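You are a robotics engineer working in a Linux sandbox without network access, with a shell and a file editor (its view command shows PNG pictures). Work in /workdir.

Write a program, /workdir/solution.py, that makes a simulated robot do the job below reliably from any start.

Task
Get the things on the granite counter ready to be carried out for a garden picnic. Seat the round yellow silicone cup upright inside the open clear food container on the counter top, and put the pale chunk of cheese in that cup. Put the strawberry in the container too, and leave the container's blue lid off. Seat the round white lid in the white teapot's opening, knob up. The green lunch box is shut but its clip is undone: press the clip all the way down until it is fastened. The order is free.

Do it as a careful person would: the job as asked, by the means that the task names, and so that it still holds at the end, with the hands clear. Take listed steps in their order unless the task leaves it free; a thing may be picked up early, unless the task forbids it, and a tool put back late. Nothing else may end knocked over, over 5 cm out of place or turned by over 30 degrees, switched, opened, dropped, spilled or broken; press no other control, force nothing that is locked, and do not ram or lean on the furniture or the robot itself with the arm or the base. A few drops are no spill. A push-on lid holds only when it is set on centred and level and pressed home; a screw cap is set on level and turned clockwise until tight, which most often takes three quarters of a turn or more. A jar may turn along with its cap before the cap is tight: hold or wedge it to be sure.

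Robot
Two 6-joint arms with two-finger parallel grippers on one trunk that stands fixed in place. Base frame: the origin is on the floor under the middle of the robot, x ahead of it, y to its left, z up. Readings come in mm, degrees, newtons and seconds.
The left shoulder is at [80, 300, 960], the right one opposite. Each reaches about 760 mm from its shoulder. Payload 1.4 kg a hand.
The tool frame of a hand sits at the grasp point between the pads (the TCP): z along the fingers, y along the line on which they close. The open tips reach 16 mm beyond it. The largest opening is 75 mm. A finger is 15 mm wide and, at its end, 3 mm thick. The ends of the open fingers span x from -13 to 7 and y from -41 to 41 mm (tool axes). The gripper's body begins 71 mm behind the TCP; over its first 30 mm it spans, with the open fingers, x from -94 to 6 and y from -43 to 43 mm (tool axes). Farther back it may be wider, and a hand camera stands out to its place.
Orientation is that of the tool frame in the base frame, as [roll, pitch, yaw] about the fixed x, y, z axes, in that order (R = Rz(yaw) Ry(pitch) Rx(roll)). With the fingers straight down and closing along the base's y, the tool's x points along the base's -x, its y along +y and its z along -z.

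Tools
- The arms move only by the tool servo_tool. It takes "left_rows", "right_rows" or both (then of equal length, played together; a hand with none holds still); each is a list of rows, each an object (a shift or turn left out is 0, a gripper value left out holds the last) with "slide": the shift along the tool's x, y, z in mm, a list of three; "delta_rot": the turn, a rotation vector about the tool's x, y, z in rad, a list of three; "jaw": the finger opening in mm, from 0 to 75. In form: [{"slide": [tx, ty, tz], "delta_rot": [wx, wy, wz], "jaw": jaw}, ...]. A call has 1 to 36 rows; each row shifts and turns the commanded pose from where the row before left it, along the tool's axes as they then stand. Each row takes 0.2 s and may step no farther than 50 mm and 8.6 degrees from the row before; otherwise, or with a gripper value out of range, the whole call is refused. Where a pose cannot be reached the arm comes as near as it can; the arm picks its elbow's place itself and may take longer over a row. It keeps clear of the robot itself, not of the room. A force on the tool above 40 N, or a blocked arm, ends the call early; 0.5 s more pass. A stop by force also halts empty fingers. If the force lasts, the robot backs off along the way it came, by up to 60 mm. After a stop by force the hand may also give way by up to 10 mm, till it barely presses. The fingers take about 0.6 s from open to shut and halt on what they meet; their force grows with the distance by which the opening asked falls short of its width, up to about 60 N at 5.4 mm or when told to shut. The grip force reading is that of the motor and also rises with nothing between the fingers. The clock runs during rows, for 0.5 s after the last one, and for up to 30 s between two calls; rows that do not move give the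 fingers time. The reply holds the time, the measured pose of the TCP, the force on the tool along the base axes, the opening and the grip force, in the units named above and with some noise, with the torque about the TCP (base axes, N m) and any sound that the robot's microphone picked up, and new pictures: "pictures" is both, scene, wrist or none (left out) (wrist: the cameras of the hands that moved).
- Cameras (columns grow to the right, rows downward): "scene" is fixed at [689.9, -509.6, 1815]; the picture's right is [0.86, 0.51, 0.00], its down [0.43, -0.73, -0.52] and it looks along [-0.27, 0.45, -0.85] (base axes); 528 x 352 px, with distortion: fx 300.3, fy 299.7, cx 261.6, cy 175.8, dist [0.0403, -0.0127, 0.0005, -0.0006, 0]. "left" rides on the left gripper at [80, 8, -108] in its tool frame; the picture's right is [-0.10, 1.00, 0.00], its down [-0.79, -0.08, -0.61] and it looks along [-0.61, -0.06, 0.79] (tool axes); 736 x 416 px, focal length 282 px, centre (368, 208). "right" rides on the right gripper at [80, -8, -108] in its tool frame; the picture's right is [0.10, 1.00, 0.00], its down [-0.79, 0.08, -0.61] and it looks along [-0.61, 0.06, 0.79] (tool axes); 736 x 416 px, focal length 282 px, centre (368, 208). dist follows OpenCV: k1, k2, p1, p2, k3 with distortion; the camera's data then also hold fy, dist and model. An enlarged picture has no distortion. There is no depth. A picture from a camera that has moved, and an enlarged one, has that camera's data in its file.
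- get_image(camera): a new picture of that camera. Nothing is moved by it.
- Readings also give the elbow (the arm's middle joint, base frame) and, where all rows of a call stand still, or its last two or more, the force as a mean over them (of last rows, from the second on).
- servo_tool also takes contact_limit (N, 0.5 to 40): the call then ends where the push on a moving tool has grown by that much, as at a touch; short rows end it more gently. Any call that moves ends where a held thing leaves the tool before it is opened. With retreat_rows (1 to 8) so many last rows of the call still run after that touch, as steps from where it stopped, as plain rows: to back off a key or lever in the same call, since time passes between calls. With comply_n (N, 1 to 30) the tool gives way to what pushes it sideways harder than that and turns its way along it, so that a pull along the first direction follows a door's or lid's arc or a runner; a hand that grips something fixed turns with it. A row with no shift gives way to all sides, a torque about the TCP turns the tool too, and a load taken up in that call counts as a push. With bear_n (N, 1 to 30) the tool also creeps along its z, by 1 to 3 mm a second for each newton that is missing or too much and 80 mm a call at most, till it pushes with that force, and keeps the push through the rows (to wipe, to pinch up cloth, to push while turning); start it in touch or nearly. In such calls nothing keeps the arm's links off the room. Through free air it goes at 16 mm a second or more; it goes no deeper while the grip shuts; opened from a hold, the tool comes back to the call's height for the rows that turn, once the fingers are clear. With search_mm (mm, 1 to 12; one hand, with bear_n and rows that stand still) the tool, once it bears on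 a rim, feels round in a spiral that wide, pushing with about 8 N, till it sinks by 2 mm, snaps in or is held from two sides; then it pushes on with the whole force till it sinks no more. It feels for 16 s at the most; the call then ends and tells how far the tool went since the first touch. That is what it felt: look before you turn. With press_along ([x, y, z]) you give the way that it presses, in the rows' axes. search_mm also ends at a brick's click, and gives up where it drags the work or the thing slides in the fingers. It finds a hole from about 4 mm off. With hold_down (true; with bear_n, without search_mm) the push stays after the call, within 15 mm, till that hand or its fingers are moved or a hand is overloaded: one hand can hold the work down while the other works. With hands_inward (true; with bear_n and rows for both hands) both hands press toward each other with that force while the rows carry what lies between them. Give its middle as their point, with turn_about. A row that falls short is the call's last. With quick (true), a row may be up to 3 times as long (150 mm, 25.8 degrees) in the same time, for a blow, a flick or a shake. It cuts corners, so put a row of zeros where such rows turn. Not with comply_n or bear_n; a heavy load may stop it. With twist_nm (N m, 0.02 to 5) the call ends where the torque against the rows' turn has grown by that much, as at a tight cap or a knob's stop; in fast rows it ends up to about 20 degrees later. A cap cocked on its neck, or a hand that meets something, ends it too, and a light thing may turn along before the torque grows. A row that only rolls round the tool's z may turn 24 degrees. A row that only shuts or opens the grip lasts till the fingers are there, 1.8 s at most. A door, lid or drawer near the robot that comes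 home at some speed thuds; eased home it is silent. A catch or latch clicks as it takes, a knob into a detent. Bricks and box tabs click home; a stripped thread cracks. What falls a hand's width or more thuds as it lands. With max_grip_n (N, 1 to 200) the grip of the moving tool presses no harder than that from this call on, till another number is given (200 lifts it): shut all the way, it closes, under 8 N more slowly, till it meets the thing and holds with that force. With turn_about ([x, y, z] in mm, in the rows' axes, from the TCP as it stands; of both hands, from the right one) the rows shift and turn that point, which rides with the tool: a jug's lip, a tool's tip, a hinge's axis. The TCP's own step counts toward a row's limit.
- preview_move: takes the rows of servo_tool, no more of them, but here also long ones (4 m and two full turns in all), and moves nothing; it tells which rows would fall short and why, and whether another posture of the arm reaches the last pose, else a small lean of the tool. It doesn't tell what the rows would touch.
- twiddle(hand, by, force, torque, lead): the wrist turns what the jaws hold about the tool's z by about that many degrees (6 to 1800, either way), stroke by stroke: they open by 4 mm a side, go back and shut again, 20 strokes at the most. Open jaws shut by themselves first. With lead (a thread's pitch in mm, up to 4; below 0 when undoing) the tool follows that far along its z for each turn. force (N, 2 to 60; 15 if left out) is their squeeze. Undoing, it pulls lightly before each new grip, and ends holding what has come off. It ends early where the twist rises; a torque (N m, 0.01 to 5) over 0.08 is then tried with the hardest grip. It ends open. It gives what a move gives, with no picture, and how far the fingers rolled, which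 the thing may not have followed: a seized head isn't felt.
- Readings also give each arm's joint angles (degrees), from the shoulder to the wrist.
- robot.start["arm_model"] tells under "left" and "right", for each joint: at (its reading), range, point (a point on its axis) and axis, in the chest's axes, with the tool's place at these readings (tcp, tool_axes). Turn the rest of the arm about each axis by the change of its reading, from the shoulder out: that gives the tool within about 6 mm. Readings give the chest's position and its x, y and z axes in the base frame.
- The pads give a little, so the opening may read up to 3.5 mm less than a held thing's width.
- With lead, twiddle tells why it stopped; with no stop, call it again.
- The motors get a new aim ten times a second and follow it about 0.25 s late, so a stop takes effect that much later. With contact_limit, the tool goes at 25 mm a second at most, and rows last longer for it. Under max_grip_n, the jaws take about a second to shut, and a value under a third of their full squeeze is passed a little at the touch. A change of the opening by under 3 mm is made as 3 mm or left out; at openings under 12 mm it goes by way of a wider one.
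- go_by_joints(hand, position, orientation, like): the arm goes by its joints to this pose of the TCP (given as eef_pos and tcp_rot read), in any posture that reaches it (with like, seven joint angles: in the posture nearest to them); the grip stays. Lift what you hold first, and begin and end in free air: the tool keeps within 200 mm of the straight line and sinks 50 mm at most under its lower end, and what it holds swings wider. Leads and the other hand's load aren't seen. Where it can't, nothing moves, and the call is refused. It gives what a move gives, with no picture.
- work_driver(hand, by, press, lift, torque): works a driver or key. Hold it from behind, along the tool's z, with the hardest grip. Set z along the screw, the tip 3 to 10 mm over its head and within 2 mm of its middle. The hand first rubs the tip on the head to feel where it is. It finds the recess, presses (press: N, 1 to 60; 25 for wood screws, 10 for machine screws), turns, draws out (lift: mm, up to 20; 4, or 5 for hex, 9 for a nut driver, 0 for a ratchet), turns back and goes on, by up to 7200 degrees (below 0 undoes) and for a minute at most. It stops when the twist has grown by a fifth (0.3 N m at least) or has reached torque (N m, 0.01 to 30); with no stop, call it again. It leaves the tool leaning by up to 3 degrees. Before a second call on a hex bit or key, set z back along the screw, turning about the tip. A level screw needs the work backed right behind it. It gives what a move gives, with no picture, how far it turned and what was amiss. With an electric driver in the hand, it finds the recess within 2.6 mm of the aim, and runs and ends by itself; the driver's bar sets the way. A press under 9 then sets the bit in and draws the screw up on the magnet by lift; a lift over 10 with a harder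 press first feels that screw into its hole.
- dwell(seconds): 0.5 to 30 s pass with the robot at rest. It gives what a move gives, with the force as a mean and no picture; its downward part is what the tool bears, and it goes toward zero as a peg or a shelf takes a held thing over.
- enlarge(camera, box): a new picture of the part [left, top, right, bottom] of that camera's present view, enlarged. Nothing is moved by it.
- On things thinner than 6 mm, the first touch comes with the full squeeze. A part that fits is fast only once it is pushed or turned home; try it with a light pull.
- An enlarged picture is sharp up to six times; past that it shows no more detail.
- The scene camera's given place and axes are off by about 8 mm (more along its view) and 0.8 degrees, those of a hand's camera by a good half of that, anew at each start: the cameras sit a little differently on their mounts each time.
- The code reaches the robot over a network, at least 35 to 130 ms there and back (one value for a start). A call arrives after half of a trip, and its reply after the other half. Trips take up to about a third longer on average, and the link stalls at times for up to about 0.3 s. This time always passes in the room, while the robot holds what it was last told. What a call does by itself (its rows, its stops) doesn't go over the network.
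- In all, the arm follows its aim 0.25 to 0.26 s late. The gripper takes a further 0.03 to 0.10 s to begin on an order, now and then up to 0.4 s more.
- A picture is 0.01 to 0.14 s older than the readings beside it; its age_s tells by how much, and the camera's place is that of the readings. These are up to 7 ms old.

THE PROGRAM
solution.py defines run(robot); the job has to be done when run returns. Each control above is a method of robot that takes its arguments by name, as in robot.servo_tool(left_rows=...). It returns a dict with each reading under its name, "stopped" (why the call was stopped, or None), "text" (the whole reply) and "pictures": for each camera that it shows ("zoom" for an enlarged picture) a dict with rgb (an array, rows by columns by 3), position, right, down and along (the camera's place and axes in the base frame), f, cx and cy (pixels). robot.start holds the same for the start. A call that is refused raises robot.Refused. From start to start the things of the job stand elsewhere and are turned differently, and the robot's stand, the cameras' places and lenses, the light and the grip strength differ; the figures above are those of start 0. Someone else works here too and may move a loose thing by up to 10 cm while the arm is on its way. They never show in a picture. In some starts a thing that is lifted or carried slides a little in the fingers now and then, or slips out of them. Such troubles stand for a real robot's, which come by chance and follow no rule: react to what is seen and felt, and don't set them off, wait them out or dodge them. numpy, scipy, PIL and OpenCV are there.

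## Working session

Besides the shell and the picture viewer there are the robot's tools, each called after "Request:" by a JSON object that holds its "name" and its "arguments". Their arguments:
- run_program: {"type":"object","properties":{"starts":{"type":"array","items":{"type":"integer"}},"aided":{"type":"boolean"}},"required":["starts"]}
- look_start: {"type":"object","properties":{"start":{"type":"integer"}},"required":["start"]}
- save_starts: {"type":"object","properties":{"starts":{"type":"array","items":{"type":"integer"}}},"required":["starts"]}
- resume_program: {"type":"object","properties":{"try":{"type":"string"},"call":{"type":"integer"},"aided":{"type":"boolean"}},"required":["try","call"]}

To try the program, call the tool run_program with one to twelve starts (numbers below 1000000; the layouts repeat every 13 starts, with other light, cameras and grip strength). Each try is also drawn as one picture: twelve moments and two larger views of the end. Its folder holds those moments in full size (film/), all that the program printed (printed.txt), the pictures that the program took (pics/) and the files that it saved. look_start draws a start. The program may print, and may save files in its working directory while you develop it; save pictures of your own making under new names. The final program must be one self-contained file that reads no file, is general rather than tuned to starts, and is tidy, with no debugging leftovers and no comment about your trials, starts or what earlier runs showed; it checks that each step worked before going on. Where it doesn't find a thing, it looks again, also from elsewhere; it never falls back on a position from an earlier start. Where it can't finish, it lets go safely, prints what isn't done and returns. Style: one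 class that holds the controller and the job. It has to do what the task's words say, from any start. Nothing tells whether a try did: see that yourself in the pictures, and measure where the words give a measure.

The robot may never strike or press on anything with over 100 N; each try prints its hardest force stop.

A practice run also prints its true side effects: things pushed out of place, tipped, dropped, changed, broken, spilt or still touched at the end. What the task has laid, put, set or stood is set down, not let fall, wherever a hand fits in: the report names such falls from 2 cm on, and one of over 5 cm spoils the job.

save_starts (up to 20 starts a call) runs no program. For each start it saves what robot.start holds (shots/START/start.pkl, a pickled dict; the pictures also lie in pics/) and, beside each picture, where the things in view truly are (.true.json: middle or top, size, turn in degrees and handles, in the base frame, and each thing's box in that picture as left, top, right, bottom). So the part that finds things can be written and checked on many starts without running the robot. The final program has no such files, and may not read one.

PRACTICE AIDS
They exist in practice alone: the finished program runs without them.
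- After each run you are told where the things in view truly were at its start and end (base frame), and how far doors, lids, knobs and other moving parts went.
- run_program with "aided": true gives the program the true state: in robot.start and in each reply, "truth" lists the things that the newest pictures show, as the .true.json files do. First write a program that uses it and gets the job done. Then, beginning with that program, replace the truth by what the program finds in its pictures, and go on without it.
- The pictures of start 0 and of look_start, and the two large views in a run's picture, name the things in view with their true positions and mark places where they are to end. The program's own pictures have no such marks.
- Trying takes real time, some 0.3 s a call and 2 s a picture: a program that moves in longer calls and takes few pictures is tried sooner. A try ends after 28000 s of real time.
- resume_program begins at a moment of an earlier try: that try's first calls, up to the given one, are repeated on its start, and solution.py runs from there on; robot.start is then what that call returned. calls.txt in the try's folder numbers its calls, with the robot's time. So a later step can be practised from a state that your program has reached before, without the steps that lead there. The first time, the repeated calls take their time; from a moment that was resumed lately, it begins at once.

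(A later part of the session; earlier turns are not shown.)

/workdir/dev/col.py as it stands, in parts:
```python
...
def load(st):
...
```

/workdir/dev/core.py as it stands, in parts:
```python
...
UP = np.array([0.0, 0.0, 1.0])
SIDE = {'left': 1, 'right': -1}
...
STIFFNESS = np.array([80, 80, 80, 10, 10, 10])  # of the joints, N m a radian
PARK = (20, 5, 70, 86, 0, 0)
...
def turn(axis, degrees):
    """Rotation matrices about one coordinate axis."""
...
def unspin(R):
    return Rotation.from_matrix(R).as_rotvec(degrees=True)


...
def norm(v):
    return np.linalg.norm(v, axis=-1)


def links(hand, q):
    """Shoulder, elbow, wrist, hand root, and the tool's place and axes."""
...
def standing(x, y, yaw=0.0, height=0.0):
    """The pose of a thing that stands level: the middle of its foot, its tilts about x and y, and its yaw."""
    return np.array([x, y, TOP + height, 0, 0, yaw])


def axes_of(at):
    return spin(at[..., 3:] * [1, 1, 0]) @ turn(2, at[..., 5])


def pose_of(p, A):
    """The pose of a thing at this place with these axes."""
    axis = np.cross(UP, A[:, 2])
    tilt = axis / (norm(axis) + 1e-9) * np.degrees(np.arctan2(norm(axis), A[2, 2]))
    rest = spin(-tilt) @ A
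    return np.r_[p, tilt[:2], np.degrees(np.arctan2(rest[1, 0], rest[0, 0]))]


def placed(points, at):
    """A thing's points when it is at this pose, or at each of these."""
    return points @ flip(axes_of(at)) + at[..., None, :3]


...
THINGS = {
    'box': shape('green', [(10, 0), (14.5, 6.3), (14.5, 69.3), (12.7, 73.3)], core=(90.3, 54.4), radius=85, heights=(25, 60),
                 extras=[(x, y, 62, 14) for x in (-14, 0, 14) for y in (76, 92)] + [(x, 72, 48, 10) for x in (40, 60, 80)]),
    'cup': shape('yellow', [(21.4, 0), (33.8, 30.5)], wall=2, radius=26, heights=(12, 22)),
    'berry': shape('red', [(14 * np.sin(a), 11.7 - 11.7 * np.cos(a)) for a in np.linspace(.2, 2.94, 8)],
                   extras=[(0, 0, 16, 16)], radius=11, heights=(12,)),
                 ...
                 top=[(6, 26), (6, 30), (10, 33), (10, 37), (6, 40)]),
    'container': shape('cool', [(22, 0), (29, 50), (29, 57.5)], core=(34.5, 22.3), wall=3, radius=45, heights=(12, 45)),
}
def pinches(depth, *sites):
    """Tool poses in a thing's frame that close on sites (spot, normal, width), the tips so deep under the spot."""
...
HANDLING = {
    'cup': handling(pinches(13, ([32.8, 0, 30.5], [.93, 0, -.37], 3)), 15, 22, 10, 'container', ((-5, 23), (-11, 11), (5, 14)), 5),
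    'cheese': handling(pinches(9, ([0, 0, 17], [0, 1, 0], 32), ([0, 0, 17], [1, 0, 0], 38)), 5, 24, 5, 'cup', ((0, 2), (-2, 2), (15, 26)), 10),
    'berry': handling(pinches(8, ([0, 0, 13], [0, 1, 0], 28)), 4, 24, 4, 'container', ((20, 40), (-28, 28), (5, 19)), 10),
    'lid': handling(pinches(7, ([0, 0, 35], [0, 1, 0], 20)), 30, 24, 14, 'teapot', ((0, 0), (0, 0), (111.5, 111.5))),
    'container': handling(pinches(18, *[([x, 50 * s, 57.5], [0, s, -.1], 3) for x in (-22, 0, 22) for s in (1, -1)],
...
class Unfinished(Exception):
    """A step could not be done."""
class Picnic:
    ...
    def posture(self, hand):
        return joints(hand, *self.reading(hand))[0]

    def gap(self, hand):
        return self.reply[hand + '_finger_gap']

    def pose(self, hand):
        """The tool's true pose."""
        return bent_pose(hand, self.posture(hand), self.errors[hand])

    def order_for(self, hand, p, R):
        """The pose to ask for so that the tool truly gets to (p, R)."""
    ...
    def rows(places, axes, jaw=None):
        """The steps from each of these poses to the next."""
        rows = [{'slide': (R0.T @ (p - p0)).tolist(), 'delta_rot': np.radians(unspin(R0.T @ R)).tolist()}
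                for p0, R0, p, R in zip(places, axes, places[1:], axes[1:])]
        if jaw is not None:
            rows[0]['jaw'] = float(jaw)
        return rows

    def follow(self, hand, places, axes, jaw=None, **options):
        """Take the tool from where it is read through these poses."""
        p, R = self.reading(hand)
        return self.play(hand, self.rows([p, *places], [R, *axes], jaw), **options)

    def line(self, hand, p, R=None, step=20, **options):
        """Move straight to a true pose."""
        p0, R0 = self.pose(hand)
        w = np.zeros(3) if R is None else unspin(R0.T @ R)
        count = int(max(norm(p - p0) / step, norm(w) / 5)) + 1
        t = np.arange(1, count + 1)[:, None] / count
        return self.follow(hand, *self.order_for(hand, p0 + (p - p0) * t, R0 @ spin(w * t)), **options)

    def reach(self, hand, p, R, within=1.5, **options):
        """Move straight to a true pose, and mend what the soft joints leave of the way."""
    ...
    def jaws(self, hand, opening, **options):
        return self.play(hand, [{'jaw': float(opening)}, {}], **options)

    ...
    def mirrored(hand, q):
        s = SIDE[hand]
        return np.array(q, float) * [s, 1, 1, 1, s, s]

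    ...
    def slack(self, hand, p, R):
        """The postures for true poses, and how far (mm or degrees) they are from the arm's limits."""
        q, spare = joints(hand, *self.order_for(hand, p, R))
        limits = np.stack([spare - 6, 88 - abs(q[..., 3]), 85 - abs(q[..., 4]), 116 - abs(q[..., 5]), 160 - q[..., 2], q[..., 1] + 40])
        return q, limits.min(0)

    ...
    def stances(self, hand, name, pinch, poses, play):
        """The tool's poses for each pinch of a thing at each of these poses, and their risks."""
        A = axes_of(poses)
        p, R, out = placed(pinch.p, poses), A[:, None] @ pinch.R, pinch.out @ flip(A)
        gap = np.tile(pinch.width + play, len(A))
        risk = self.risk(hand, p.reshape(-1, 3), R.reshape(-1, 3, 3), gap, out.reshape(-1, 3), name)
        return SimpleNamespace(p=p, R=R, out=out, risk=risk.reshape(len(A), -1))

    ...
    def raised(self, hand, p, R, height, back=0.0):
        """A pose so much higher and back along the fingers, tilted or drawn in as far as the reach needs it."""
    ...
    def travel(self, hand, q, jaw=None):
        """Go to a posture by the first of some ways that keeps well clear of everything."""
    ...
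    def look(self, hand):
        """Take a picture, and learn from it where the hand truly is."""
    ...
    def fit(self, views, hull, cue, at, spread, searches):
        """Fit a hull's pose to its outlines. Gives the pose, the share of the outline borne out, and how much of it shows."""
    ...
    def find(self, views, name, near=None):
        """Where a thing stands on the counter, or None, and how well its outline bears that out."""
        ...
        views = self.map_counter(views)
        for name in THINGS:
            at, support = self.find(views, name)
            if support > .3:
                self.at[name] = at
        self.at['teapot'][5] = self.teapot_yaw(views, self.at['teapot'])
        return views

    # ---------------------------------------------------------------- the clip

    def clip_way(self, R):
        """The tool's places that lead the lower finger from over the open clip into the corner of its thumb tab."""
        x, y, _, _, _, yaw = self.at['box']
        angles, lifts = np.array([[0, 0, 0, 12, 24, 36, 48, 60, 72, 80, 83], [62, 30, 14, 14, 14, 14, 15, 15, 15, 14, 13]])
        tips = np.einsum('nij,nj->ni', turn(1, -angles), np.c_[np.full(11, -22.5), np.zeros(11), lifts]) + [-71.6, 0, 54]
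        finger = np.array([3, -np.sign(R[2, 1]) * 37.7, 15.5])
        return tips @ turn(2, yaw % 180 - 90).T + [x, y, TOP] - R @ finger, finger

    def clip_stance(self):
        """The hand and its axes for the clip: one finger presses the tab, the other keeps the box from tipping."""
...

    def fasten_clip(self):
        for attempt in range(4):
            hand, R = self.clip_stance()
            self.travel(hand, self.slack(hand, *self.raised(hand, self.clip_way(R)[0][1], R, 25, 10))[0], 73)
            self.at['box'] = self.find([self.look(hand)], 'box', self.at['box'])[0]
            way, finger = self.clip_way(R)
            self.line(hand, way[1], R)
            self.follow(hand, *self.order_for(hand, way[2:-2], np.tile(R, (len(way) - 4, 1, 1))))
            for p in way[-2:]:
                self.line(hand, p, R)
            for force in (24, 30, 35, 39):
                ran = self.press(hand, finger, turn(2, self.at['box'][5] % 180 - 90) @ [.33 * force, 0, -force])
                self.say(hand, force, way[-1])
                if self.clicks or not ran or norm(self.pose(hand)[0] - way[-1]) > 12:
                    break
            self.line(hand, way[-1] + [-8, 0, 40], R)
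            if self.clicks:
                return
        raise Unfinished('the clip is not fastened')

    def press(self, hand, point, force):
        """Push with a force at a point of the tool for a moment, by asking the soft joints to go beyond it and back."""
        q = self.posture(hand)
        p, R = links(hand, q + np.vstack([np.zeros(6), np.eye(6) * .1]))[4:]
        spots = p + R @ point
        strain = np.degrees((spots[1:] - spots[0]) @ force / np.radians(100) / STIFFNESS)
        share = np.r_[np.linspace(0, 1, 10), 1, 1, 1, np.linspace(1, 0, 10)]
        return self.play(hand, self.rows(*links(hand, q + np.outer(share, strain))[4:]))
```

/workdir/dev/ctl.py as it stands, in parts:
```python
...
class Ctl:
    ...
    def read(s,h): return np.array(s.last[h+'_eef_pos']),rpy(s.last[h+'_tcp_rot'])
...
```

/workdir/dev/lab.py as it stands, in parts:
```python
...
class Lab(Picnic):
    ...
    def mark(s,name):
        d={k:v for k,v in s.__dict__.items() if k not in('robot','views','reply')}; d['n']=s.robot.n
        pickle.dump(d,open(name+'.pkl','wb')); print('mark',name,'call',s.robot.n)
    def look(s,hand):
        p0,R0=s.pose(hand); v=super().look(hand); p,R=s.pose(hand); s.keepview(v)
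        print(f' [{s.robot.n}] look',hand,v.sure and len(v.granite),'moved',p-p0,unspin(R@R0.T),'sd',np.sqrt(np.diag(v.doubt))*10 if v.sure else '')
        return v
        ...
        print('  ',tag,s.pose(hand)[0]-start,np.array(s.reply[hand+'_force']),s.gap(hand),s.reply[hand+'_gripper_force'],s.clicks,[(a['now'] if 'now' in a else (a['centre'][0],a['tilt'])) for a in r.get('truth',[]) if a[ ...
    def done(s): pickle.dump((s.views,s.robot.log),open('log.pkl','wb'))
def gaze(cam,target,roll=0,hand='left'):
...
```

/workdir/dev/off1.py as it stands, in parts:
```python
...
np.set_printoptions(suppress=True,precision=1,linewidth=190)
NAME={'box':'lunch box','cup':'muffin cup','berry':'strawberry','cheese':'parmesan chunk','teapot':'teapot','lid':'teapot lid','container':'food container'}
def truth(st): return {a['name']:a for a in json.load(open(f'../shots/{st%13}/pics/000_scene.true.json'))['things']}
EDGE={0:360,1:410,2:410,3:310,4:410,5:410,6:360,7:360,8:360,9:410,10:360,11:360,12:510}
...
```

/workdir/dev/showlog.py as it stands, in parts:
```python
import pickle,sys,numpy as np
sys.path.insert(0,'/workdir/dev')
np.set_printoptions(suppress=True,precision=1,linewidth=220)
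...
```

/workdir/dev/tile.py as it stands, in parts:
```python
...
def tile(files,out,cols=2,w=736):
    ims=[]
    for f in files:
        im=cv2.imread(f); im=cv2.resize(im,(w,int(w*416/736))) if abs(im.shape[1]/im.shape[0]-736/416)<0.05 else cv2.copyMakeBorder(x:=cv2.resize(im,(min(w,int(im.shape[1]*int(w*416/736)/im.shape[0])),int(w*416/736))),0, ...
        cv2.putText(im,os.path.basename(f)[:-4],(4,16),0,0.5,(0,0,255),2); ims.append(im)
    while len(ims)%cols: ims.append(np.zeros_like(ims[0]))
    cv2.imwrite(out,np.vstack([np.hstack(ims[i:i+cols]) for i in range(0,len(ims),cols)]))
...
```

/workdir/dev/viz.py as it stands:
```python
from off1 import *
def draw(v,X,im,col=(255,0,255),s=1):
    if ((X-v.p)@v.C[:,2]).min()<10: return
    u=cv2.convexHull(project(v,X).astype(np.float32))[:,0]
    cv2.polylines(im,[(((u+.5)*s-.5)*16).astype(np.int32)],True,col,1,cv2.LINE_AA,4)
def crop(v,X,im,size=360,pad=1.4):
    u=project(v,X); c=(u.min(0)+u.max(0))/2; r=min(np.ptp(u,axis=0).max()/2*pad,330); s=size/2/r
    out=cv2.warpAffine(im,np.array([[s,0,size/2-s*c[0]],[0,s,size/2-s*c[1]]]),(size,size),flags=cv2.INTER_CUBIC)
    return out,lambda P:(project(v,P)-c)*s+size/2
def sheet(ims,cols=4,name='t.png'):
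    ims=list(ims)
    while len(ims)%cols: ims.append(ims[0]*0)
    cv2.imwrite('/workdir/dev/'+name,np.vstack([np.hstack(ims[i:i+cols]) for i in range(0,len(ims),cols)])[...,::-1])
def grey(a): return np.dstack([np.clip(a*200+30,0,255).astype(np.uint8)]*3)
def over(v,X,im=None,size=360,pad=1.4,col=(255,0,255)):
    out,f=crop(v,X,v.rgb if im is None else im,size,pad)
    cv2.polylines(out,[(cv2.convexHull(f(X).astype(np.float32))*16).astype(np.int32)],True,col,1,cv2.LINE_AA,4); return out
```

```bash
cd /workdir/dev; python3 - <<'EOF'
s=open('core.py').read()
def rep(a,b,n=1):
    global s
    assert s.count(a)==n,(a,s.count(a))
    s=s.replace(a,b)
rep("((-5, 23), (-11, 11), (5, 14)), 5)","((-5, 23), (-11, 11), (5, 19)), 5)")
rep("pinches(13, ([32.8","pinches(12, ([32.8")
rep("pinches(8, ([0, 0, 13], [0, 1, 0], 28))","pinches(7, ([0, 0, 13], [0, 1, 0], 28))")
i=s.index("    def fasten_clip(self):")
s=s[:i]+'''    def fasten_clip(self):
        for attempt in range(4):
            hand, R = self.clip_stance()
            self.travel(hand, self.slack(hand, *self.raised(hand, self.clip_way(R)[0][1], R, 25, 10))[0], 73)
            self.at['box'] = self.find([self.look(hand)], 'box', self.at['box'])[0]
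            way, finger = self.clip_way(R)
            self.line(hand, way[1], R)
            self.follow(hand, *self.order_for(hand, way[2:-2], np.tile(R, (len(way) - 4, 1, 1))))
            for p in way[-2:]:
                self.line(hand, p, R)
            for force in (27, 32, 38):
                self.press(hand, finger, turn(2, self.at['box'][5] % 180 - 90) @ [.33, 0, -1], force)
                if self.clicks or norm(self.pose(hand)[0] - way[-1]) > 14:
                    break
            self.line(hand, way[-1] + [-8, 0, 40], R)
            if self.clicks:
                return
        raise Unfinished('the clip is not fastened')

    def press(self, hand, point, direction, force):
        """Push with a force at a point of the tool for a moment, by asking the soft joints to go beyond it and back."""
        q = self.posture(hand)
        p, R = links(hand, q + np.vstack([np.zeros(6), np.eye(6) * .1]))[4:]
        spots = p + R @ point
        strain = np.degrees((spots[1:] - spots[0]) @ direction / np.radians(100) / STIFFNESS)
        forces = np.r_[np.linspace(0, 23, 7), 23, force, force, force, np.linspace(23, 0, 7)]
        self.play(hand, self.rows(*links(hand, q + np.outer(forces, strain))[4:]), quick=True)
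'''
rep("[62, 30, 14, 14, 14, 14, 15, 15, 15, 14, 13]","[62, 30, 14, 14, 14, 14, 15, 15, 15, 13, 11]")
rep('''    # ---------------------------------------------------------------- the clip
''','''    # ------------------------------------------------------ taking and putting

    def turnings(self, name, at):
        """The poses that a thing standing at `at` may be taken to have: any yaw, if it is round."""
        yaws = [at[5]] if THINGS[name].core.any() else range(0, 360, 10)
        return np.array([np.r_[at[:5], yaw] for yaw in yaws])

    def plan(self, name, goals, cost):
        """The least risky way to take a thing to one of these goals."""
        how, takes, plans = HANDLING[name], self.turnings(name, self.at[name]), []
        for hand in SIDE:
            take = self.stances(hand, name, how.pinch, takes, how.wide).risk
            put = self.stances(hand, name, how.pinch, goals, how.narrow).risk + cost[:, None]
            risk = take.min(0) + put.min(0)
            k = risk.argmin()
            plans.append(SimpleNamespace(risk=risk[k], hand=hand, pinch=k, yaw=takes[take[:, k].argmin(), 5],
                                         goal=goals[put[:, k].argmin()]))
        return min(plans, key=lambda plan: plan.risk)

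    def take(self, name, plan):
        """Go for a thing, watching it all the way, and lift it."""
        how, hand, k = HANDLING[name], plan.hand, plan.pinch
        self.at[name][5] = plan.yaw

        def grasp(height):
            at = self.at[name]
            return placed(how.pinch.p[k] + height * how.pinch.out[k], at)[0], axes_of(at) @ how.pinch.R[k]

        self.travel(hand, self.slack(hand, *self.raised(hand, *grasp(25), 35, 10))[0], how.pinch.width[k] + how.wide)
        for height in (22, 0, 0):
            view = self.look(hand)
            at, support = self.find([view], name, self.at[name])
            self.note('take', name, at, support)
            if support > .3:
                self.at[name] = at
            self.reach(hand, *grasp(height))
        self.jaws(hand, 0, max_grip_n=how.squeeze)
        p, R = self.pose(hand)
        self.note('shut', name)
        at = self.at.pop(name)
        self.held = (at[:3] - p) @ R, R.T @ axes_of(at)
        self.line(hand, p + 15 * UP, R, step=8)
        self.line(hand, *self.raised(hand, p, R, 45))
        return self.in_hand(hand, name, self.look(hand))

    def in_hand(self, hand, name, view):
        """See how the thing lies in the fingers; tells whether it is there."""
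        thing, (p, R) = THINGS[name], self.pose(hand)
        at = pose_of(p + R @ self.held[0], R @ self.held[1])
        new, support, shown = self.fit([view], thing.hull, thing.cue, at, (3, 3, 3, 5, 5, 5 * thing.core.any()), (6, 3))
        self.note('in hand', name, new, support, at)
        self.held = (new[:3] - p) @ R, R.T @ axes_of(new)
        self.load[hand] = np.c_[thing.hull[::len(thing.hull) // 12] @ self.held[1].T + self.held[0], np.zeros(len(thing.hull[::len(thing.hull) // 12]))]
        return support > .3

    def put(self, name, plan):
        how, hand = HANDLING[name], plan.hand
        p, A = self.held
        hold = SimpleNamespace(p=-(p @ A)[None], R=A.T[None], out=how.pinch.out[[plan.pinch]], width=how.pinch.width[[plan.pinch]])
        goals, cost = self.goals(name, 6000)
        put = self.stances(hand, name, hold, goals, how.narrow)
        j = (put.risk[:, 0] + cost).argmin()
        host = self.at[how.host]
        local = (goals[j, :3] - host[:3]) @ axes_of(host), axes_of(host).T @ axes_of(goals[j])
        print('   put risk', put.risk[j], cost[j], local[0])

        def stance():
            host = self.at[how.host]
            R = axes_of(host) @ local[1] @ self.held[1].T
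            return placed(local[0], host)[0] - R @ self.held[0], R

        over = {'lid': 22, 'cheese': 25}.get(name, 66 - local[0][2])
        self.travel(hand, self.slack(hand, *self.raised(hand, *stance(), over + 15))[0])
        for height in (over / 2, 0):
            view = self.look(hand)
            self.in_hand(hand, name, view)
            at, support = self.find([view], how.host, self.at[how.host])
            self.note('host', how.host, at, support)
            if support > .3 and height:
                self.at[how.host] = at
            self.reach(hand, *(self.raised(hand, *stance(), height) if height else stance()))
        p, R = self.pose(hand)
        self.look(hand); self.note('down', name, pose_of(p + R @ self.held[0], R @ self.held[1]))
        self.jaws(hand, self.gap(hand) + how.narrow)
        self.play(hand, [{}, {}])
        self.load[hand] = np.zeros((0, 4))
        self.at[name] = standing(*(p + R @ self.held[0])[:2], goals[j, 5], {'cheese': 16, 'lid': 111.5}.get(name, 3))
        self.line(hand, *self.raised(hand, p + 18 * put.out[j, 0], R, 0), step=8)
        self.line(hand, *self.raised(hand, p + 18 * put.out[j, 0], R, 50, 10))
        at, support = self.find([self.look(hand)], name, self.at[name])
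        self.note('after', name, at, support)
        if support > .3:
            self.at[name] = at

    # ---------------------------------------------------------------- the clip
''')
open('core.py','w').write(s)
s=open('lab.py').read()
rep("    def done(s)",'''    def note(s,tag,name,at=None,support=None,was=None):
        if was is None: was=s.at.get(name)
        T=[a for a in s.robot.log[-1][3].get('truth',[]) if a['name']==NAME[name]]
        r=s.reply; mid=None if at is None else placed(np.array([0,0,THINGS[name].hull[:,2].max()/2 if name!='lid' else 20]),at)[0]
        print(f'   {tag} {name}',*(() if at is None else ('mid',mid,at[3:],'d',at-was if was is not None else '',f'sup {support or 0:.2f}')),'gaps',r['left_finger_gap'],r['right_finger_gap'],'grip',r['left_gripper_force'],r['right_gripper_force'],*(('TRUE',T[0]['centre'],T[0]['yaw'],T[0]['tilt']) if T else ()))
    def play(s,hand,rows,**kw):
        ok=super().play(hand,rows,**kw)
        ex=[l[:140] for l in s.reply['text'].split('\\n') if not any(l.startswith(w) for w in ('t:','left','right','chest','stops so','taken'))]
        if ex or not ok: print(f' [{s.robot.n}] !!',s.reply['stopped'],ex,np.array(s.reply[hand+'_force']))
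        return ok
    def done(s)''')
s+="NAME={'box':'lunch box','cup':'muffin cup','berry':'strawberry','cheese':'parmesan chunk','teapot':'teapot','lid':'teapot lid','container':'food container'}\n"
rep('''print(f' [{s.robot.n}] look',hand,v.sure and len(v.granite),'moved',p-p0,unspin(R@R0.T),'sd',np.sqrt(np.diag(v.doubt))*10 if v.sure else '')''','''print(f' [{s.robot.n}] look',hand,v.sure and len(v.granite),'moved',p-p0,unspin(R@R0.T),'at',p)''')
open('lab.py','w').write(s)
EOF
cat > ../solution.py <<'EOF'
import sys
sys.path.insert(0,'/workdir/dev')
from lab import *
def run(robot):
    c=Lab(robot,'/workdir/runs/008_start0/surveyed.pkl')
    try:
        print(c.at)
        c.end=np.sign((c.at['container'][:2]-[60,300*np.sign(c.at['container'][1]+1)])@axes_of(c.at['container'])[:2,0])
        for name in ('berry','cup','cheese','lid'):
            plan=c.plan(name,*c.goals(name,400)); print(name,plan.hand,round(plan.risk,1))
            if c.take(name,plan): c.put(name,plan)
            c.mark(name)
        c.travel('left',c.mirrored('left',PARK))
    finally: c.done()
EOF
```

```text
(no output)
```

Request:
{"name": "resume_program", "arguments": {"try": "008_start0", "call": 32, "aided": true}}

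```text
start 0: the program ran to its end; ended at 198 s after 125 calls; force stops 0; side effects: none; picture: runs/027_start0/film.png
truly, at the start (base frame, mm): muffin cup middle [577.0, 217.0, 930.0], turned -76.0 degrees; food container middle [566.0, 98.0, 943.0], turned -165.0 degrees; parmesan chunk middle [406.0, 77.0, 927.0], turned -130.0 degrees; strawberry middle [430.0, 295.0, 928.0], turned 155.0 degrees; teapot lid middle [408.0, -32.0, 934.0], turned -101.0 degrees; teapot middle [615.0, -295.0, 973.0], turned 179.0 degrees; lunch box clip middle [489.0, 383.0, 976.0], turned to 90.0 degrees (shut 0.0, open 90.0); dishwasher start button middle [376.0, -325.0, 835.0], slid to -0.0 (shut 0.0, open 3.0); lunch box middle [576.0, 383.0, 936.0], turned -90.0 degrees; lunch box lid middle [577.0, 385.0, 982.0], turned to -0.0 degrees (shut 0.0, open 105.0); narrow cabinet drawer middle [581.0, 387.0, 775.0], slid to 0.0 (shut 0.0, open 400.0); dishwasher door middle [405.0, -122.0, 489.0], turned to 0.0 degrees (shut 0.0, open 88.0)
truly, at the end (base frame, mm): muffin cup middle [583.0, 115.0, 934.0], turned -70.0 degrees; food container middle [568.0, 108.0, 943.0], turned -161.0 degrees; parmesan chunk middle [583.0, 115.0, 948.0], turned -117.0 degrees; strawberry middle [559.0, 85.0, 932.0], turned 159.0 degrees; teapot lid middle [613.0, -297.0, 1043.0], turned -141.0 degrees; teapot middle [615.0, -295.0, 973.0], turned 179.0 degrees; lunch box clip middle [489.0, 383.0, 976.0], turned to 90.0 degrees (shut 0.0, open 90.0); lunch box lid middle [577.0, 385.0, 982.0], turned to -0.0 degrees (shut 0.0, open 105.0); lunch box middle [576.0, 383.0, 936.0], turned -90.0 degrees; garbage disposal switch middle [987.0, -230.0, 1081.0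], turned to -24.0 degrees (shut -24.0, open 24.0); lid middle [720.0, 73.0, 919.0], turned -90.0 degrees
truly, parts that move: lunch box clip turns from 0 (shut) to 90 (open) degrees: 90 at the start, 90 to 90 on the way, 90 at the end; dishwasher start button slides from 0 (shut) to 3 (open) mm: -0 at the start, -0 to -0 on the way, -0 at the end; lunch box lid turns from 0 (shut) to 105 (open) degrees: -0 at the start, -0 to -0 on the way, -0 at the end; narrow cabinet drawer slides from 0 (shut) to 400 (open) mm: 0 at the start, 0 to 0 on the way, 0 at the end; dishwasher door turns from 0 (shut) to 88 (open) degrees: 0 at the start, 0 to 0 on the way, 0 at the end; garbage disposal switch turns from -24 (shut) to 24 (open) degrees: -24 at the start, -24 to -24 on the way, -24 at the end
4 927. ] [  0.   0. 120.] d [ 37.1  -1.8 -16.    0.    0.   77.8] sup 0.35 gaps 42.7 12.1 grip 0.2 0.0 TRUE [583.0, 115.0, 948.0] -117.0 9
mark cheese call 129
lid right 0.4
 [131] look right 400 moved [-2.8 -0.4 -1.1] [-0.1 -0.   0.1] at [ 400.3  -43.5 1020.6]
   take lid mid [415.8 -32.5 934. ] [ 0.  0. 40.] d [0.  0.1 0.  0.  0.  0. ] sup 0.82 gaps 42.7 44.0 grip 0.2 0.1 TRUE [408.0, -32.0, 934.0] -101.0 0
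 [134] look right 318 moved [0.7 0.1 0.1] [-0.  -0.1  0. ] at [410.7 -36.7 978.8]
   take lid mid [416.2 -32.4 934. ] [ 0.  0. 40.] d [0.4 0.  0.  0.  0.  0. ] sup 0.79 gaps 42.7 44.0 grip 0.0 0.1 TRUE [408.0, -32.0, 934.0] -101.0 0
 [136] look right 161 moved [-0.  -0.  -0.3] [-0.  0. -0.] at [410.6 -36.5 957.9]
   take lid mid [416.3 -32.3 934. ] [ 0.  0. 40.] d [0.2 0.2 0.  0.  0.  0. ] sup 0.65 gaps 42.7 44.0 grip 0.2 0.1 TRUE [408.0, -32.0, 934.0] -101.0 0
   shut lid gaps 42.7 18.7 grip 0.0 29.6 TRUE [408.0, -32.0, 934.0] -101.0 0
 [143] look right 291 moved [-0.  -0.6 -0.4] [ 0.   0.1 -0. ] at [ 411.9  -36.2 1001.2]
   in hand lid mid [417.2 -31.2 978.1] [-0.6  0.6 40.2] d [ 0.4  0.6 -0.5 -0.6  0.2  0. ] sup 0.76 gaps 42.7 18.7 grip 0.0 30.1 TRUE [408.0, -32.0, 978.0] -101.0 0
   put risk [0.2] 0.0 [  0.    0.  111.5]
 [145] look right 276 moved [ 0.4  0.8 -0.5] [0.2 0.1 0.1] at [ 607.8 -294.8 1116.3]
   in hand lid mid [ 615.3 -294.1 1093.3] [ 1.4 -0.6  0.1] d [-0.5 -0.2 -0.1  0.   0.3  0. ] sup 0.84 gaps 42.7 18.7 grip 0.1 30.1 TRUE [605.0, -294.0, 1094.0] -141.0 2
   host teapot gaps 42.7 18.7 grip 0.1 30.1 TRUE [615.0, -295.0, 973.0] 179.0 0
 [148] look right 183 moved [ 0.  -0.8 -0.5] [-0.   0.1 -0.2] at [ 611.9 -296.  1079.3]
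   in hand lid mid [ 619.1 -295.7 1056. ] [ 0.5 -1.5 -0.2] d [ 0.4  0.3 -0.2  0.4 -1.4  0. ] sup 0.53 gaps 42.7 18.7 grip 0.0 29.7 TRUE [609.0, -296.0, 1057.0] -141.0 1
   host teapot mid [ 620.3 -294.9  972.9] [  0.   0. 180.] d [ 0.7 -0.3  0.   0.   0.   0. ] sup 0.62 gaps 42.7 18.7 grip 0.0 29.7 TRUE [615.0, -295.0, 973.0] 179.0 0
 [151] look right 180 moved [-0.  -0.7  0.9] [ 0.1 -0.2 -0. ] at [ 612.8 -295.1 1070. ]
   down lid mid [ 619.4 -294.4 1045.7] [-0.2  0.   0. ] d  sup 0.00 gaps 42.7 18.7 grip 0.0 30.1 TRUE [610.0, -296.0, 1047.0] -141.0 0
 [156] look right 365 moved [-0.6  0.2  0.7] [-0.1  0.  -0. ] at [ 606.7 -295.  1140.2]
   after lid mid [ 617.1 -296.7 1045.5] [ 0.  0. -0.] d [-2.3 -2.3  0.   0.   0.   0. ] sup 0.69 gaps 42.7 32.6 grip 0.0 0.1 TRUE [613.0, -297.0, 1043.0] -141.0 0
mark lid call 156
```

```bash
cd /workdir; cut -c1-200 runs/027_start0/printed.txt | head -70
```

```text
{'box': array([586.2, 383.3, 914. ,   0. ,   0. ,  90.2]), 'cup': array([583.7, 217.3, 914. ,   0. ,   0. ,   0.1]), 'berry': array([435. , 294.8, 914. ,   0. ,   0. , -10. ]), 'cheese': array([413.3,
berry left 6.0
 [34] look left 313 moved [-1.4  0.7 -1.1] [-0.1  0.1  0.1] at [ 421.6  297.2 1005. ]
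   take berry mid [434.5 295.1 925.6] [0. 0. 0.] d [-0.6  0.2  0.   0.   0.   0. ] sup 0.79 gaps 52.0 12.1 grip 0.1 0.0 TRUE [430.0, 295.0, 928.0] 155.0 23
 [39] look left 357 moved [ 0.3 -1.1  0.1] [-0.  -0.  -0.1] at [429.6 293.7 957.2]
   take berry mid [434.5 294.9 925.6] [0. 0. 0.] d [-0.  -0.1  0.   0.   0.   0. ] sup 0.57 gaps 52.0 12.1 grip 0.1 0.1 TRUE [430.0, 295.0, 928.0] 155.0 23
 [42] look left 320 moved [-0.1 -1.3  0.3] [ 0.1 -0.  -0.2] at [430.3 294.  938. ]
   take berry mid [433.8 295.  925.6] [0. 0. 0.] d [-0.6  0.1  0.   0.   0.   0. ] sup 0.44 gaps 52.0 12.1 grip 0.0 0.0 TRUE [430.0, 295.0, 928.0] 155.0 23
   shut berry gaps 27.5 12.1 grip 3.1 0.0 TRUE [430.0, 296.0, 928.0] 154.0 23
 [48] look left 326 moved [-0.3  0.2 -0.4] [-0.1  0.1 -0. ] at [429.6 296.1 980.7]
   in hand berry mid [433.6 295.7 971.3] [ 1.7 -0.1  0. ] d [-0.7  0.6  0.5  1.8 -0.2  0. ] sup 0.53 gaps 27.5 12.1 grip 2.4 0.1 TRUE [431.0, 296.0, 974.0] 154.0 22
   put risk [1.1] 4.387358504421235 [-31.5 -12.   18. ]
 [50] look left 300 moved [ 0.4  0.5 -0.3] [ 0.  -0.   0.2] at [ 541.3   85.9 1027.5]
   in hand berry mid [ 529.6   85.3 1027.7] [-9.  -1.3  5.7] d [-15.8   1.1   9.4  -0.1  -0.2   0. ] sup 0.65 gaps 27.5 12.1 grip 3.0 0.0 TRUE [542.0, 85.0, 1021.0] 157.0 25
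   host container mid [574.3  97.8 942.8] [ 0.  0. 15.] d [ 1.2 -0.7  0.   0.   0.   0.4] sup 0.84 gaps 27.5 12.1 grip 3.0 0.0 TRUE [566.0, 98.0, 943.0] -165.0 0
 [55] look left 335 moved [-0.3 -1.5 -0.3] [ 0.  -0.  -0.2] at [558.2  78.9 967.9]
   in hand berry mid [547.5  77.7 967.8] [-8.  -0.5  6.2] d [ 1.1 -0.4 -0.5  0.5 -0.4  0. ] sup 0.56 gaps 27.5 12.1 grip 2.7 0.0 TRUE [558.0, 78.0, 961.0] 158.0 26
   host container mid [573.9  97.7 942.8] [ 0.   0.  14.6] d [-0.4 -0.1  0.   0.   0.  -0.4] sup 0.88 gaps 27.5 12.1 grip 2.7 0.0 TRUE [566.0, 98.0, 943.0] -165.0 0
 [60] look left 358 moved [-0.   0.4 -0.7] [0.1 0.1 0.1] at [557.7  81.8 941.2]
   down berry mid [547.1  80.2 941.9] [-8.6 -0.2  6.2] d  sup 0.00 gaps 27.5 12.1 grip 3.3 0.1 TRUE [558.0, 81.0, 935.0] 158.0 25
 [65] look left 330 moved [ 0.1 -0.6  0.3] [-0.  -0.  -0.1] at [ 552.5   85.3 1017.3]
   after berry mid [564.1  79.3 928.6] [0.  0.  5.7] d [17.   0.8  0.   0.   0.   0. ] sup 0.64 gaps 31.5 12.1 grip 0.1 0.1 TRUE [557.0, 80.0, 932.0] 162.0 23
mark berry call 65
cup left 2.4
 [67] look left 316 moved [-0.1 -0.2 -0.3] [-0.1 -0.  -0.1] at [ 541.1  197.6 1021.8]
   take cup mid [583.7 217.5 929.2] [  0.   0. 210.] d [0.  0.3 0.  0.  0.  0. ] sup 0.91 gaps 24.5 12.1 grip 0.0 0.1 TRUE [577.0, 217.0, 930.0] -76.0 0
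 [72] look left 277 moved [0.2 1.3 0.7] [-0.1 -0.1  0.1] at [544.  200.9 967.4]
   take cup mid [583.6 217.7 929.2] [  0.   0. 210.] d [-0.1  0.1  0.   0.   0.   0. ] sup 0.85 gaps 24.5 12.1 grip 0.0 0.0 TRUE [577.0, 217.0, 930.0] -76.0 0
 [77] look left 332 moved [-0.3 -0.9 -0.4] [ 0.1  0.1 -0.1] at [551.2 203.7 946.4]
   take cup mid [583.6 217.7 929.2] [  0.   0. 210.] d [-0.   0.1  0.   0.   0.   0. ] sup 0.78 gaps 24.5 12.1 grip 0.0 0.1 TRUE [577.0, 217.0, 930.0] -76.0 0
   shut cup gaps 1.9 12.1 grip 18.4 0.1 TRUE [576.0, 214.0, 931.0] -82.0 2
 [84] look left 281 moved [ 0.  -0.1  0.2] [-0.1 -0.  -0. ] at [ 551.6  203.7 1001.7]
   in hand cup mid [589.  210.8 974.2] [  -9.1    3.4 -150. ] d [ 3.9 -9.5 -6.8 -8.8  4.3  0. ] sup 0.70 gaps 1.9 12.1 grip 19.2 0.1 TRUE [576.0, 214.0, 983.0] -82.0 2
   put risk [0.3] 1.682731750042459 [19.1  9.7 13.9]
 [86] look left 335 moved [ 0.3  1.2 -0.2] [-0.   0.   0.1] at [ 551.6  114.2 1036.3]
   in hand cup mid [ 595.  113. 1007.] [  -6.6   10.7 -165. ] d [ 0.6 -2.7 -4.6 -5.2  9.9  0. ] sup 0.61 gaps 1.7 12.1 grip 17.7 0.1 TRUE [579.0, 118.0, 1021.0] -96.0 10
   host container mid [573.3  98.6 942.8] [ 0.   0.  14.1] d [-1.1  0.9  0.   0.   0.  -0.8] sup 0.90 gaps 1.7 12.1 grip 17.7 0.1 TRUE [566.0, 98.0, 943.0] -165.0 0
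 [91] look left 348 moved [ 0.3  0.7 -0.6] [0.1 0.1 0. ] at [543.2 113.  991.2]
   in hand cup mid [590.4 113.2 967.3] [  -0.     3.5 -166.4] d [ 0.3 -0.5 -0.5 -0.3  0.2  0. ] sup 0.63 gaps 1.7 12.1 grip 18.2 0.1 TRUE [572.0, 118.0, 981.0] -96.0 20
   host container mid [573.2  98.5 942.8] [ 0.   0.  13.9] d [-0.  -0.1  0.   0.   0.  -0.3] sup 0.86 gaps 1.7 12.1 grip 18.2 0.1 TRUE [566.0, 98.0, 943.0] -165.0 0
 [95] look left 352 moved [-0.2  0.   0.3] [-0.1 -0.   0.1] at [542.1 112.8 967.1]
   down cup mid [589.7 112.9 943.3] [   0.1    2.9 -166.6] d  sup 0.00 gaps 1.7 12.1 grip 18.0 0.2 TRUE [571.0, 117.0, 957.0] -96.0 20
 [100] look left 361 moved [ 0.1 -0.  -0.4] [ 0.1 -0.   0. ] at [ 530.1  110.4 1042.7]
   after cup mid [583.5 113.3 932.2] [   0.     0.  -165.6] d [-5.5  0.3  0.   0.   0.   0. ] sup 0.70 gaps 11.7 12.1 grip 0.1 0.1 TRUE [576.0, 113.0, 934.0] -84.0 0
mark cup call 100
cheese left 2.1
 [102] look left 267 moved [-0.4 -0.7  0.7] [ 0.2 -0.2 -0.1] at [ 405.3   82.4 1011.1]
   take cheese mid [413.4  76.8 927. ] [ 0.   0.  50.2] d [0.1 0.3 0.  0.  0.  0.9] sup 0.82 gaps 61.7 12.1 grip 0.2 0.0 TRUE [406.0, 77.0, 927.0] -130.0 0
 [105] look left 288 moved [0.1 0.2 0.3] [-0.1 -0.1 -0. ] at [409.2  80.  960.9]
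   take cheese mid [413.8  76.4 927. ] [ 0.   0.  49.9] d [ 0.4 -0.4  0.   0.   0.  -0.3] sup 0.75 gaps 61.7 12.1 grip 0.0 0.0 TRUE [406.0, 77.0, 927.0] -130.0 0
 [107] look left 173 moved [0.2 0.  0.2] [-0.   0.   0.1] at [410.2  79.4 939.2]
   take cheese mid [414.2  76.  927. ] [ 0.   0.  49.4] d [ 0.4 -0.4  0.   0.   0.  -0.6] sup 0.72 gaps 61.7 12.1 grip 0.0 0.0 TRUE [406.0, 77.0, 927.0] -130.0 0
   shut cheese gaps 37.6 12.1 grip 7.7 0.0 TRUE [405.0, 77.0, 927.0] -130.0 0
 [115] look left 257 moved [-0.1 -0.3 -0.8] [ 0.   0.1 -0. ] at [409.8  79.4 981.9]
   in hand cheese mid [414.7  74.9 971.7] [ 0.8  2.5 49.7] d [-0.1 -0.9 -0.   0.8  2.4  0.4] sup 0.65 gaps 37.6 12.1 grip 8.0 0.0 TRUE [406.0, 77.0, 972.0] -130.0 0
   put risk [1.1] 0.9997120883186804 [ 0.3  0.1 24.6]
 [117] look left 290 moved [0.3 0.6 0.2] [ 0.1 -0.   0.1] at [ 578.   118.8 1019.2]
   in hand cheese mid [ 584.   112.9 1009. ] [ 1.8 -4.6 43.4] d [ 1.3 -1.  -0.3 -0.  -1.8  0.6] sup 0.71 gaps 37.6 12.1 grip 7.4 0.1 TRUE [574.0, 115.0, 1010.0] -137.0 5
   host cup mid [583.5 113.  932.2] [   0.     0.  -165.6] d [ 0.  -0.2  0.   0.   0.   0. ] sup 0.54 gaps 37.6 12.1 grip 7.4 0.1 TRUE [576.0, 113.0, 934.0] -84.0 0
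 [119] look left 283 moved [-0.1 -0.5 -0.4] [-0.   0.  -0.1] at [577.4 116.9 978.2]
   in hand cheese mid [571.8 114.5 971.3] [11.6  1.  23.4] d [-11.4   5.6   4.    9.4   2.2 -18.6] sup 0.53 gaps 37.6 12.1 grip 7.9 0.0 TRUE [573.0, 113.0, 969.0] -139.0 2
   host cup mid [584.  112.9 932.2] [   0.     0.  -165.6] d [ 0.4 -0.1  0.   0.   0.   0. ] sup 0.14 gaps 37.6 12.1 grip 7.9 0.0 TRUE [576.0, 113.0, 934.0] -84.0 0
 [124] look left 316 moved [0.1 0.1 0.2] [-0.  -0.1 -0. ] at [586.7 117.9 958.9]
   down cheese mid [582.8 112.7 952.2] [ 2.2 -1.3 42.4] d  sup 0.00 gaps 37.6 12.1 grip 7.7 0.1 TRUE [584.0, 114.0, 950.0] -120.0 10
 [129] look left 312 moved [-0.  -0.2 -0.2] [-0.   0.1 -0. ] at [ 581.4  120.2 1036.1]
   after cheese mid [620.1 111.4 927. ] [  0.   0. 120.] d [ 37.1  -1.8 -16.    0.    0.   77.8] sup 0.35 gaps 42.7 12.1 grip 0.2 0.0 TRUE [583.0, 115.0, 948.0] -117.0 9
mark cheese call 129
lid right 0.4
 [131] look right 400 moved [-2.8 -0.4 -1.1] [-0.1 -0.   0.1] at [ 400.3  -43.5 1020.6]
   take lid mid [415.8 -32.5 934. ] [ 0.  0. 40.] d [0.  0.1 0.  0.  0.  0. ] sup 0.82 gaps 42.7 44.0 grip 0.2 0.1 TRUE [408.0, -32.0, 934.0] -101.0 0
```

View /workdir/runs/027_start0/film.png

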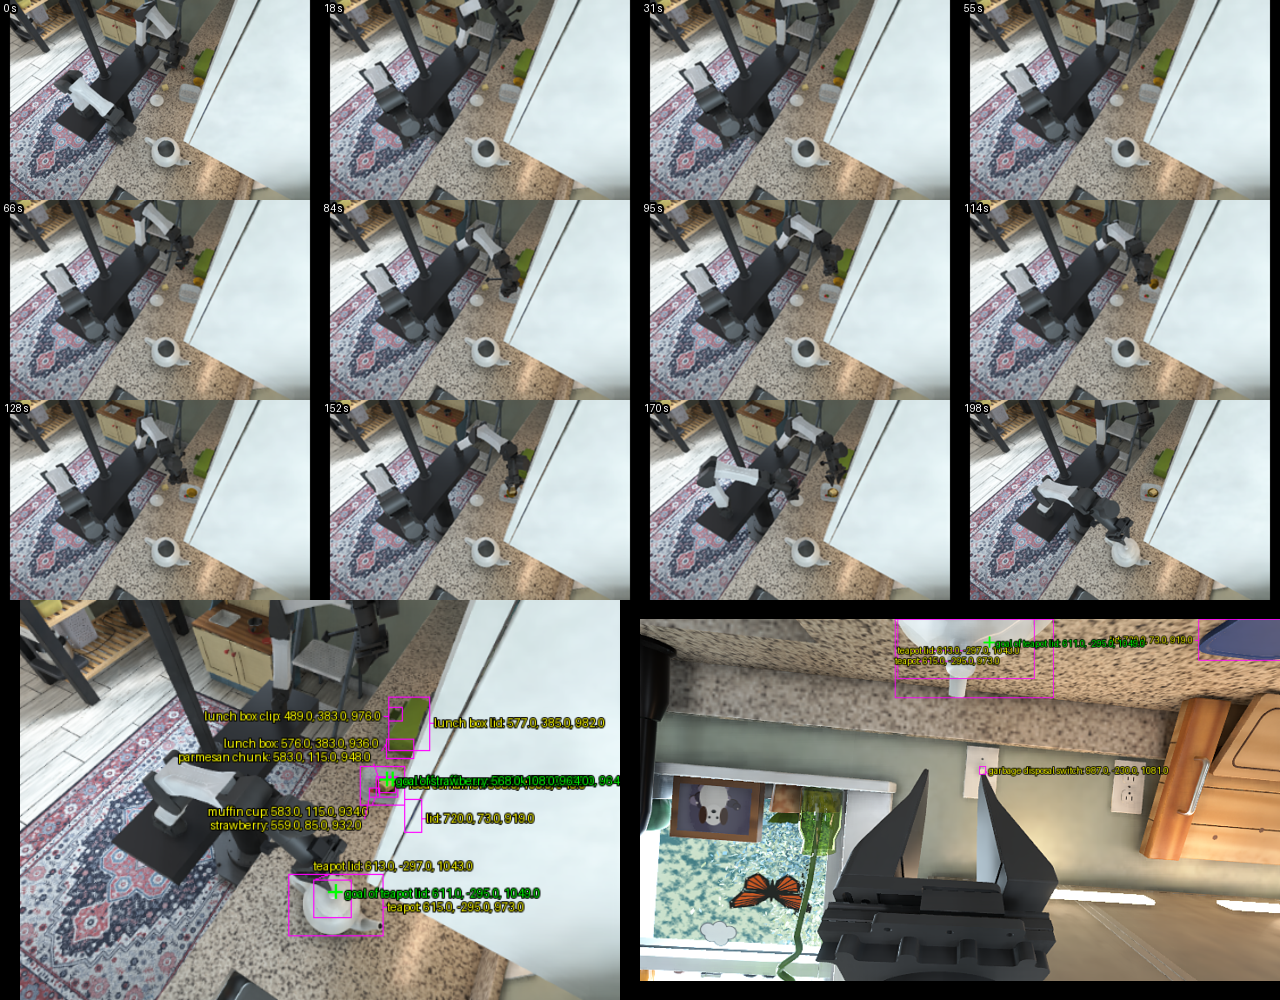

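```bash
cd /workdir/dev; cat > v1.py <<'EOF'
from viz import *
V,L=pickle.load(open(f'../runs/{sys.argv[1]}/log.pkl','rb'))
ns=list(map(int,sys.argv[2:]))
ims=[]
for d in V:
    if d['n'] in ns:
        im=d['rgb'][0:300,168:568].copy(); cv2.putText(im,str(d['n']),(4,16),0,.6,(255,0,0),2); ims.append(im)
sheet(ims,4)
EOF
python3 v1.py 027_start0 42 48 55 65 77 84 91 100 107 115 119 129 136 143 145 151
```

```text
(no output)
```

View /workdir/dev/t.png

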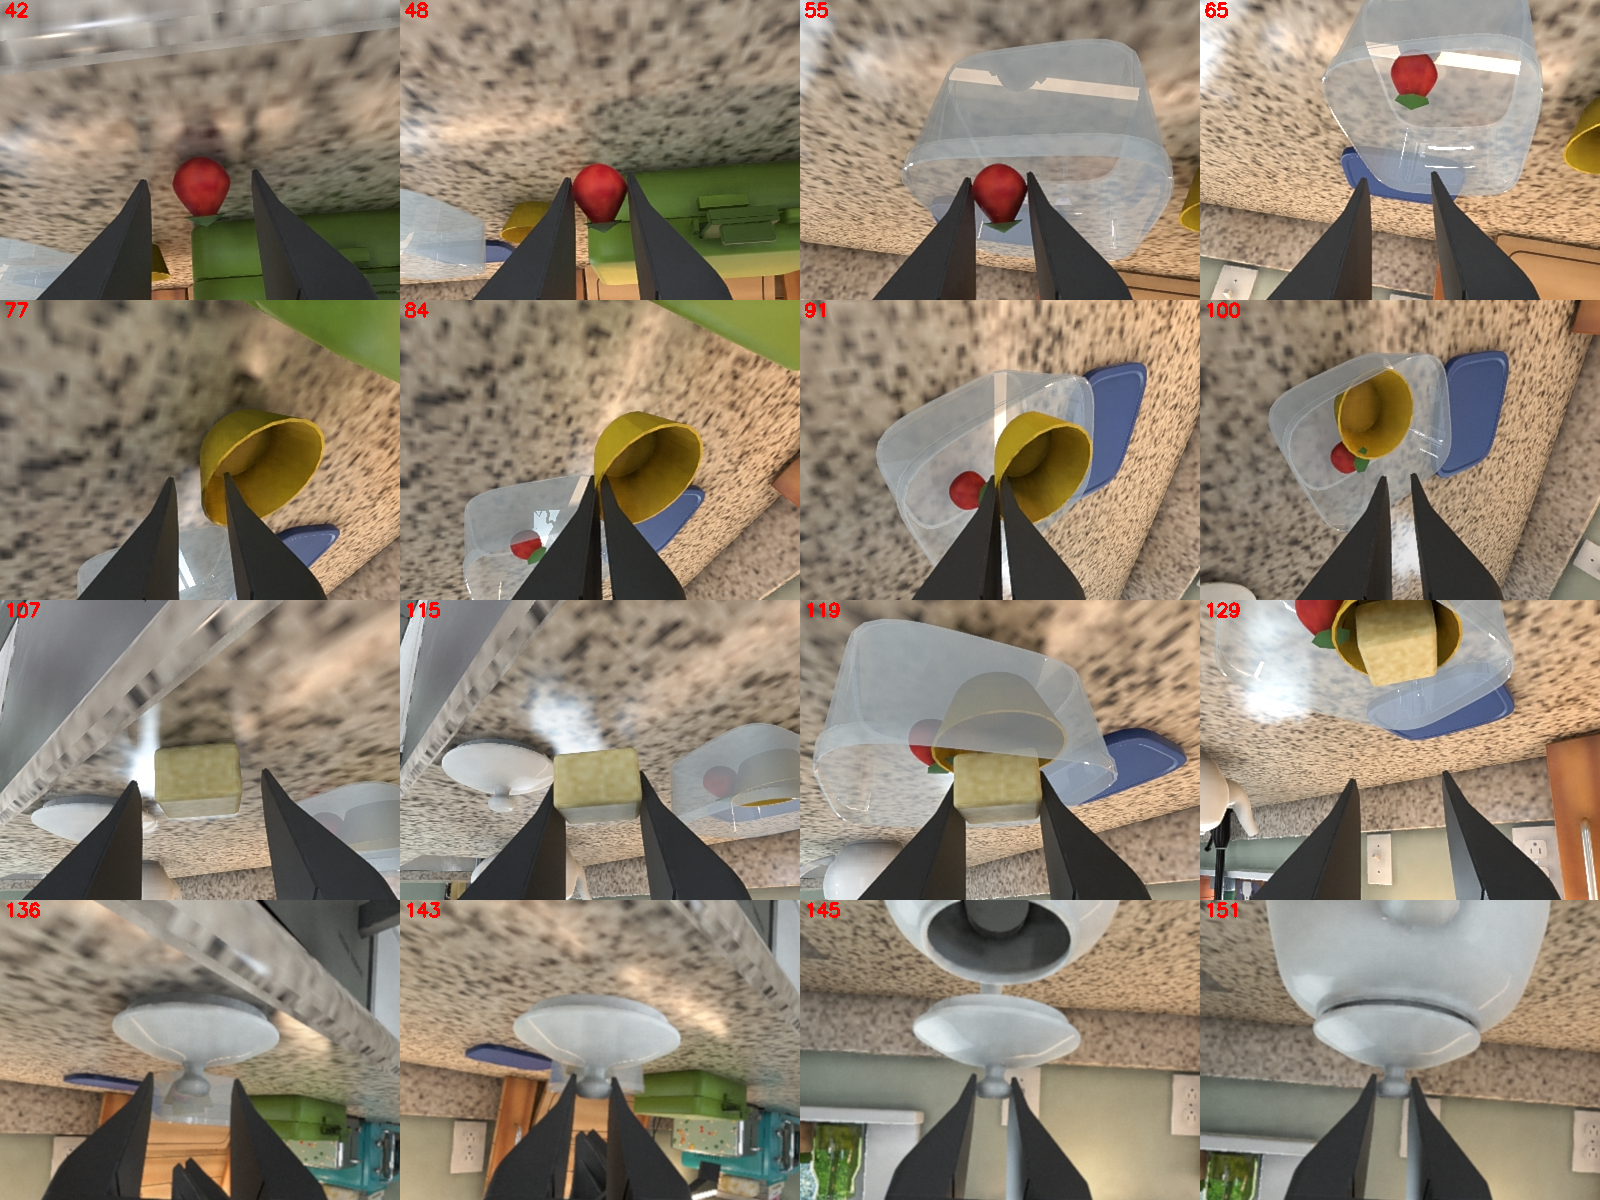

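```bash
cd /workdir/dev
cat > v2.py <<'EOF'
from viz import *
V,L=pickle.load(open(f'../runs/027_start0/log.pkl','rb'))
V={d['n']:SimpleNamespace(**d) for d in V}
ims=[]
cup=THINGS['cup'].hull
a=np.radians(np.arange(0,360,5)); ring=lambda r,z: np.c_[r*np.cos(a),r*np.sin(a),0*a+z]
def show(v,Xs,size=500,pad=1.3):
    out,f=crop(v,np.vstack(Xs),v.rgb,size,pad)
    for X in Xs: cv2.polylines(out,[(cv2.convexHull(f(X).astype(np.float32))*16).astype(np.int32)],True,(255,0,255),1,cv2.LINE_AA,4)
    return out
for n,at in ((77,standing(583.6,217.7)),(84,standing(582.8,214.5,0,53.5)),(100,standing(583.5,113.3,0,3))):
    ims.append(show(V[n],[placed(cup,at),placed(ring(33.8,30.5),at)]))
at=standing(620.3,-294.9)
ims.append(show(V[145],[placed(ring(41.8,117.8),at),placed(ring(38,117.8),at)]))
at=standing(416.2,-32.4)
ims.append(show(V[134],[placed(THINGS['lid'].hull,at),placed(ring(37,0),at),placed(ring(10,35),at)]))
ims.append(show(V[156],[placed(THINGS['lid'].hull,standing(619,-296,0,109))]))
sheet(ims,3)
EOF
python3 v2.py
```

```text
(no output)
```

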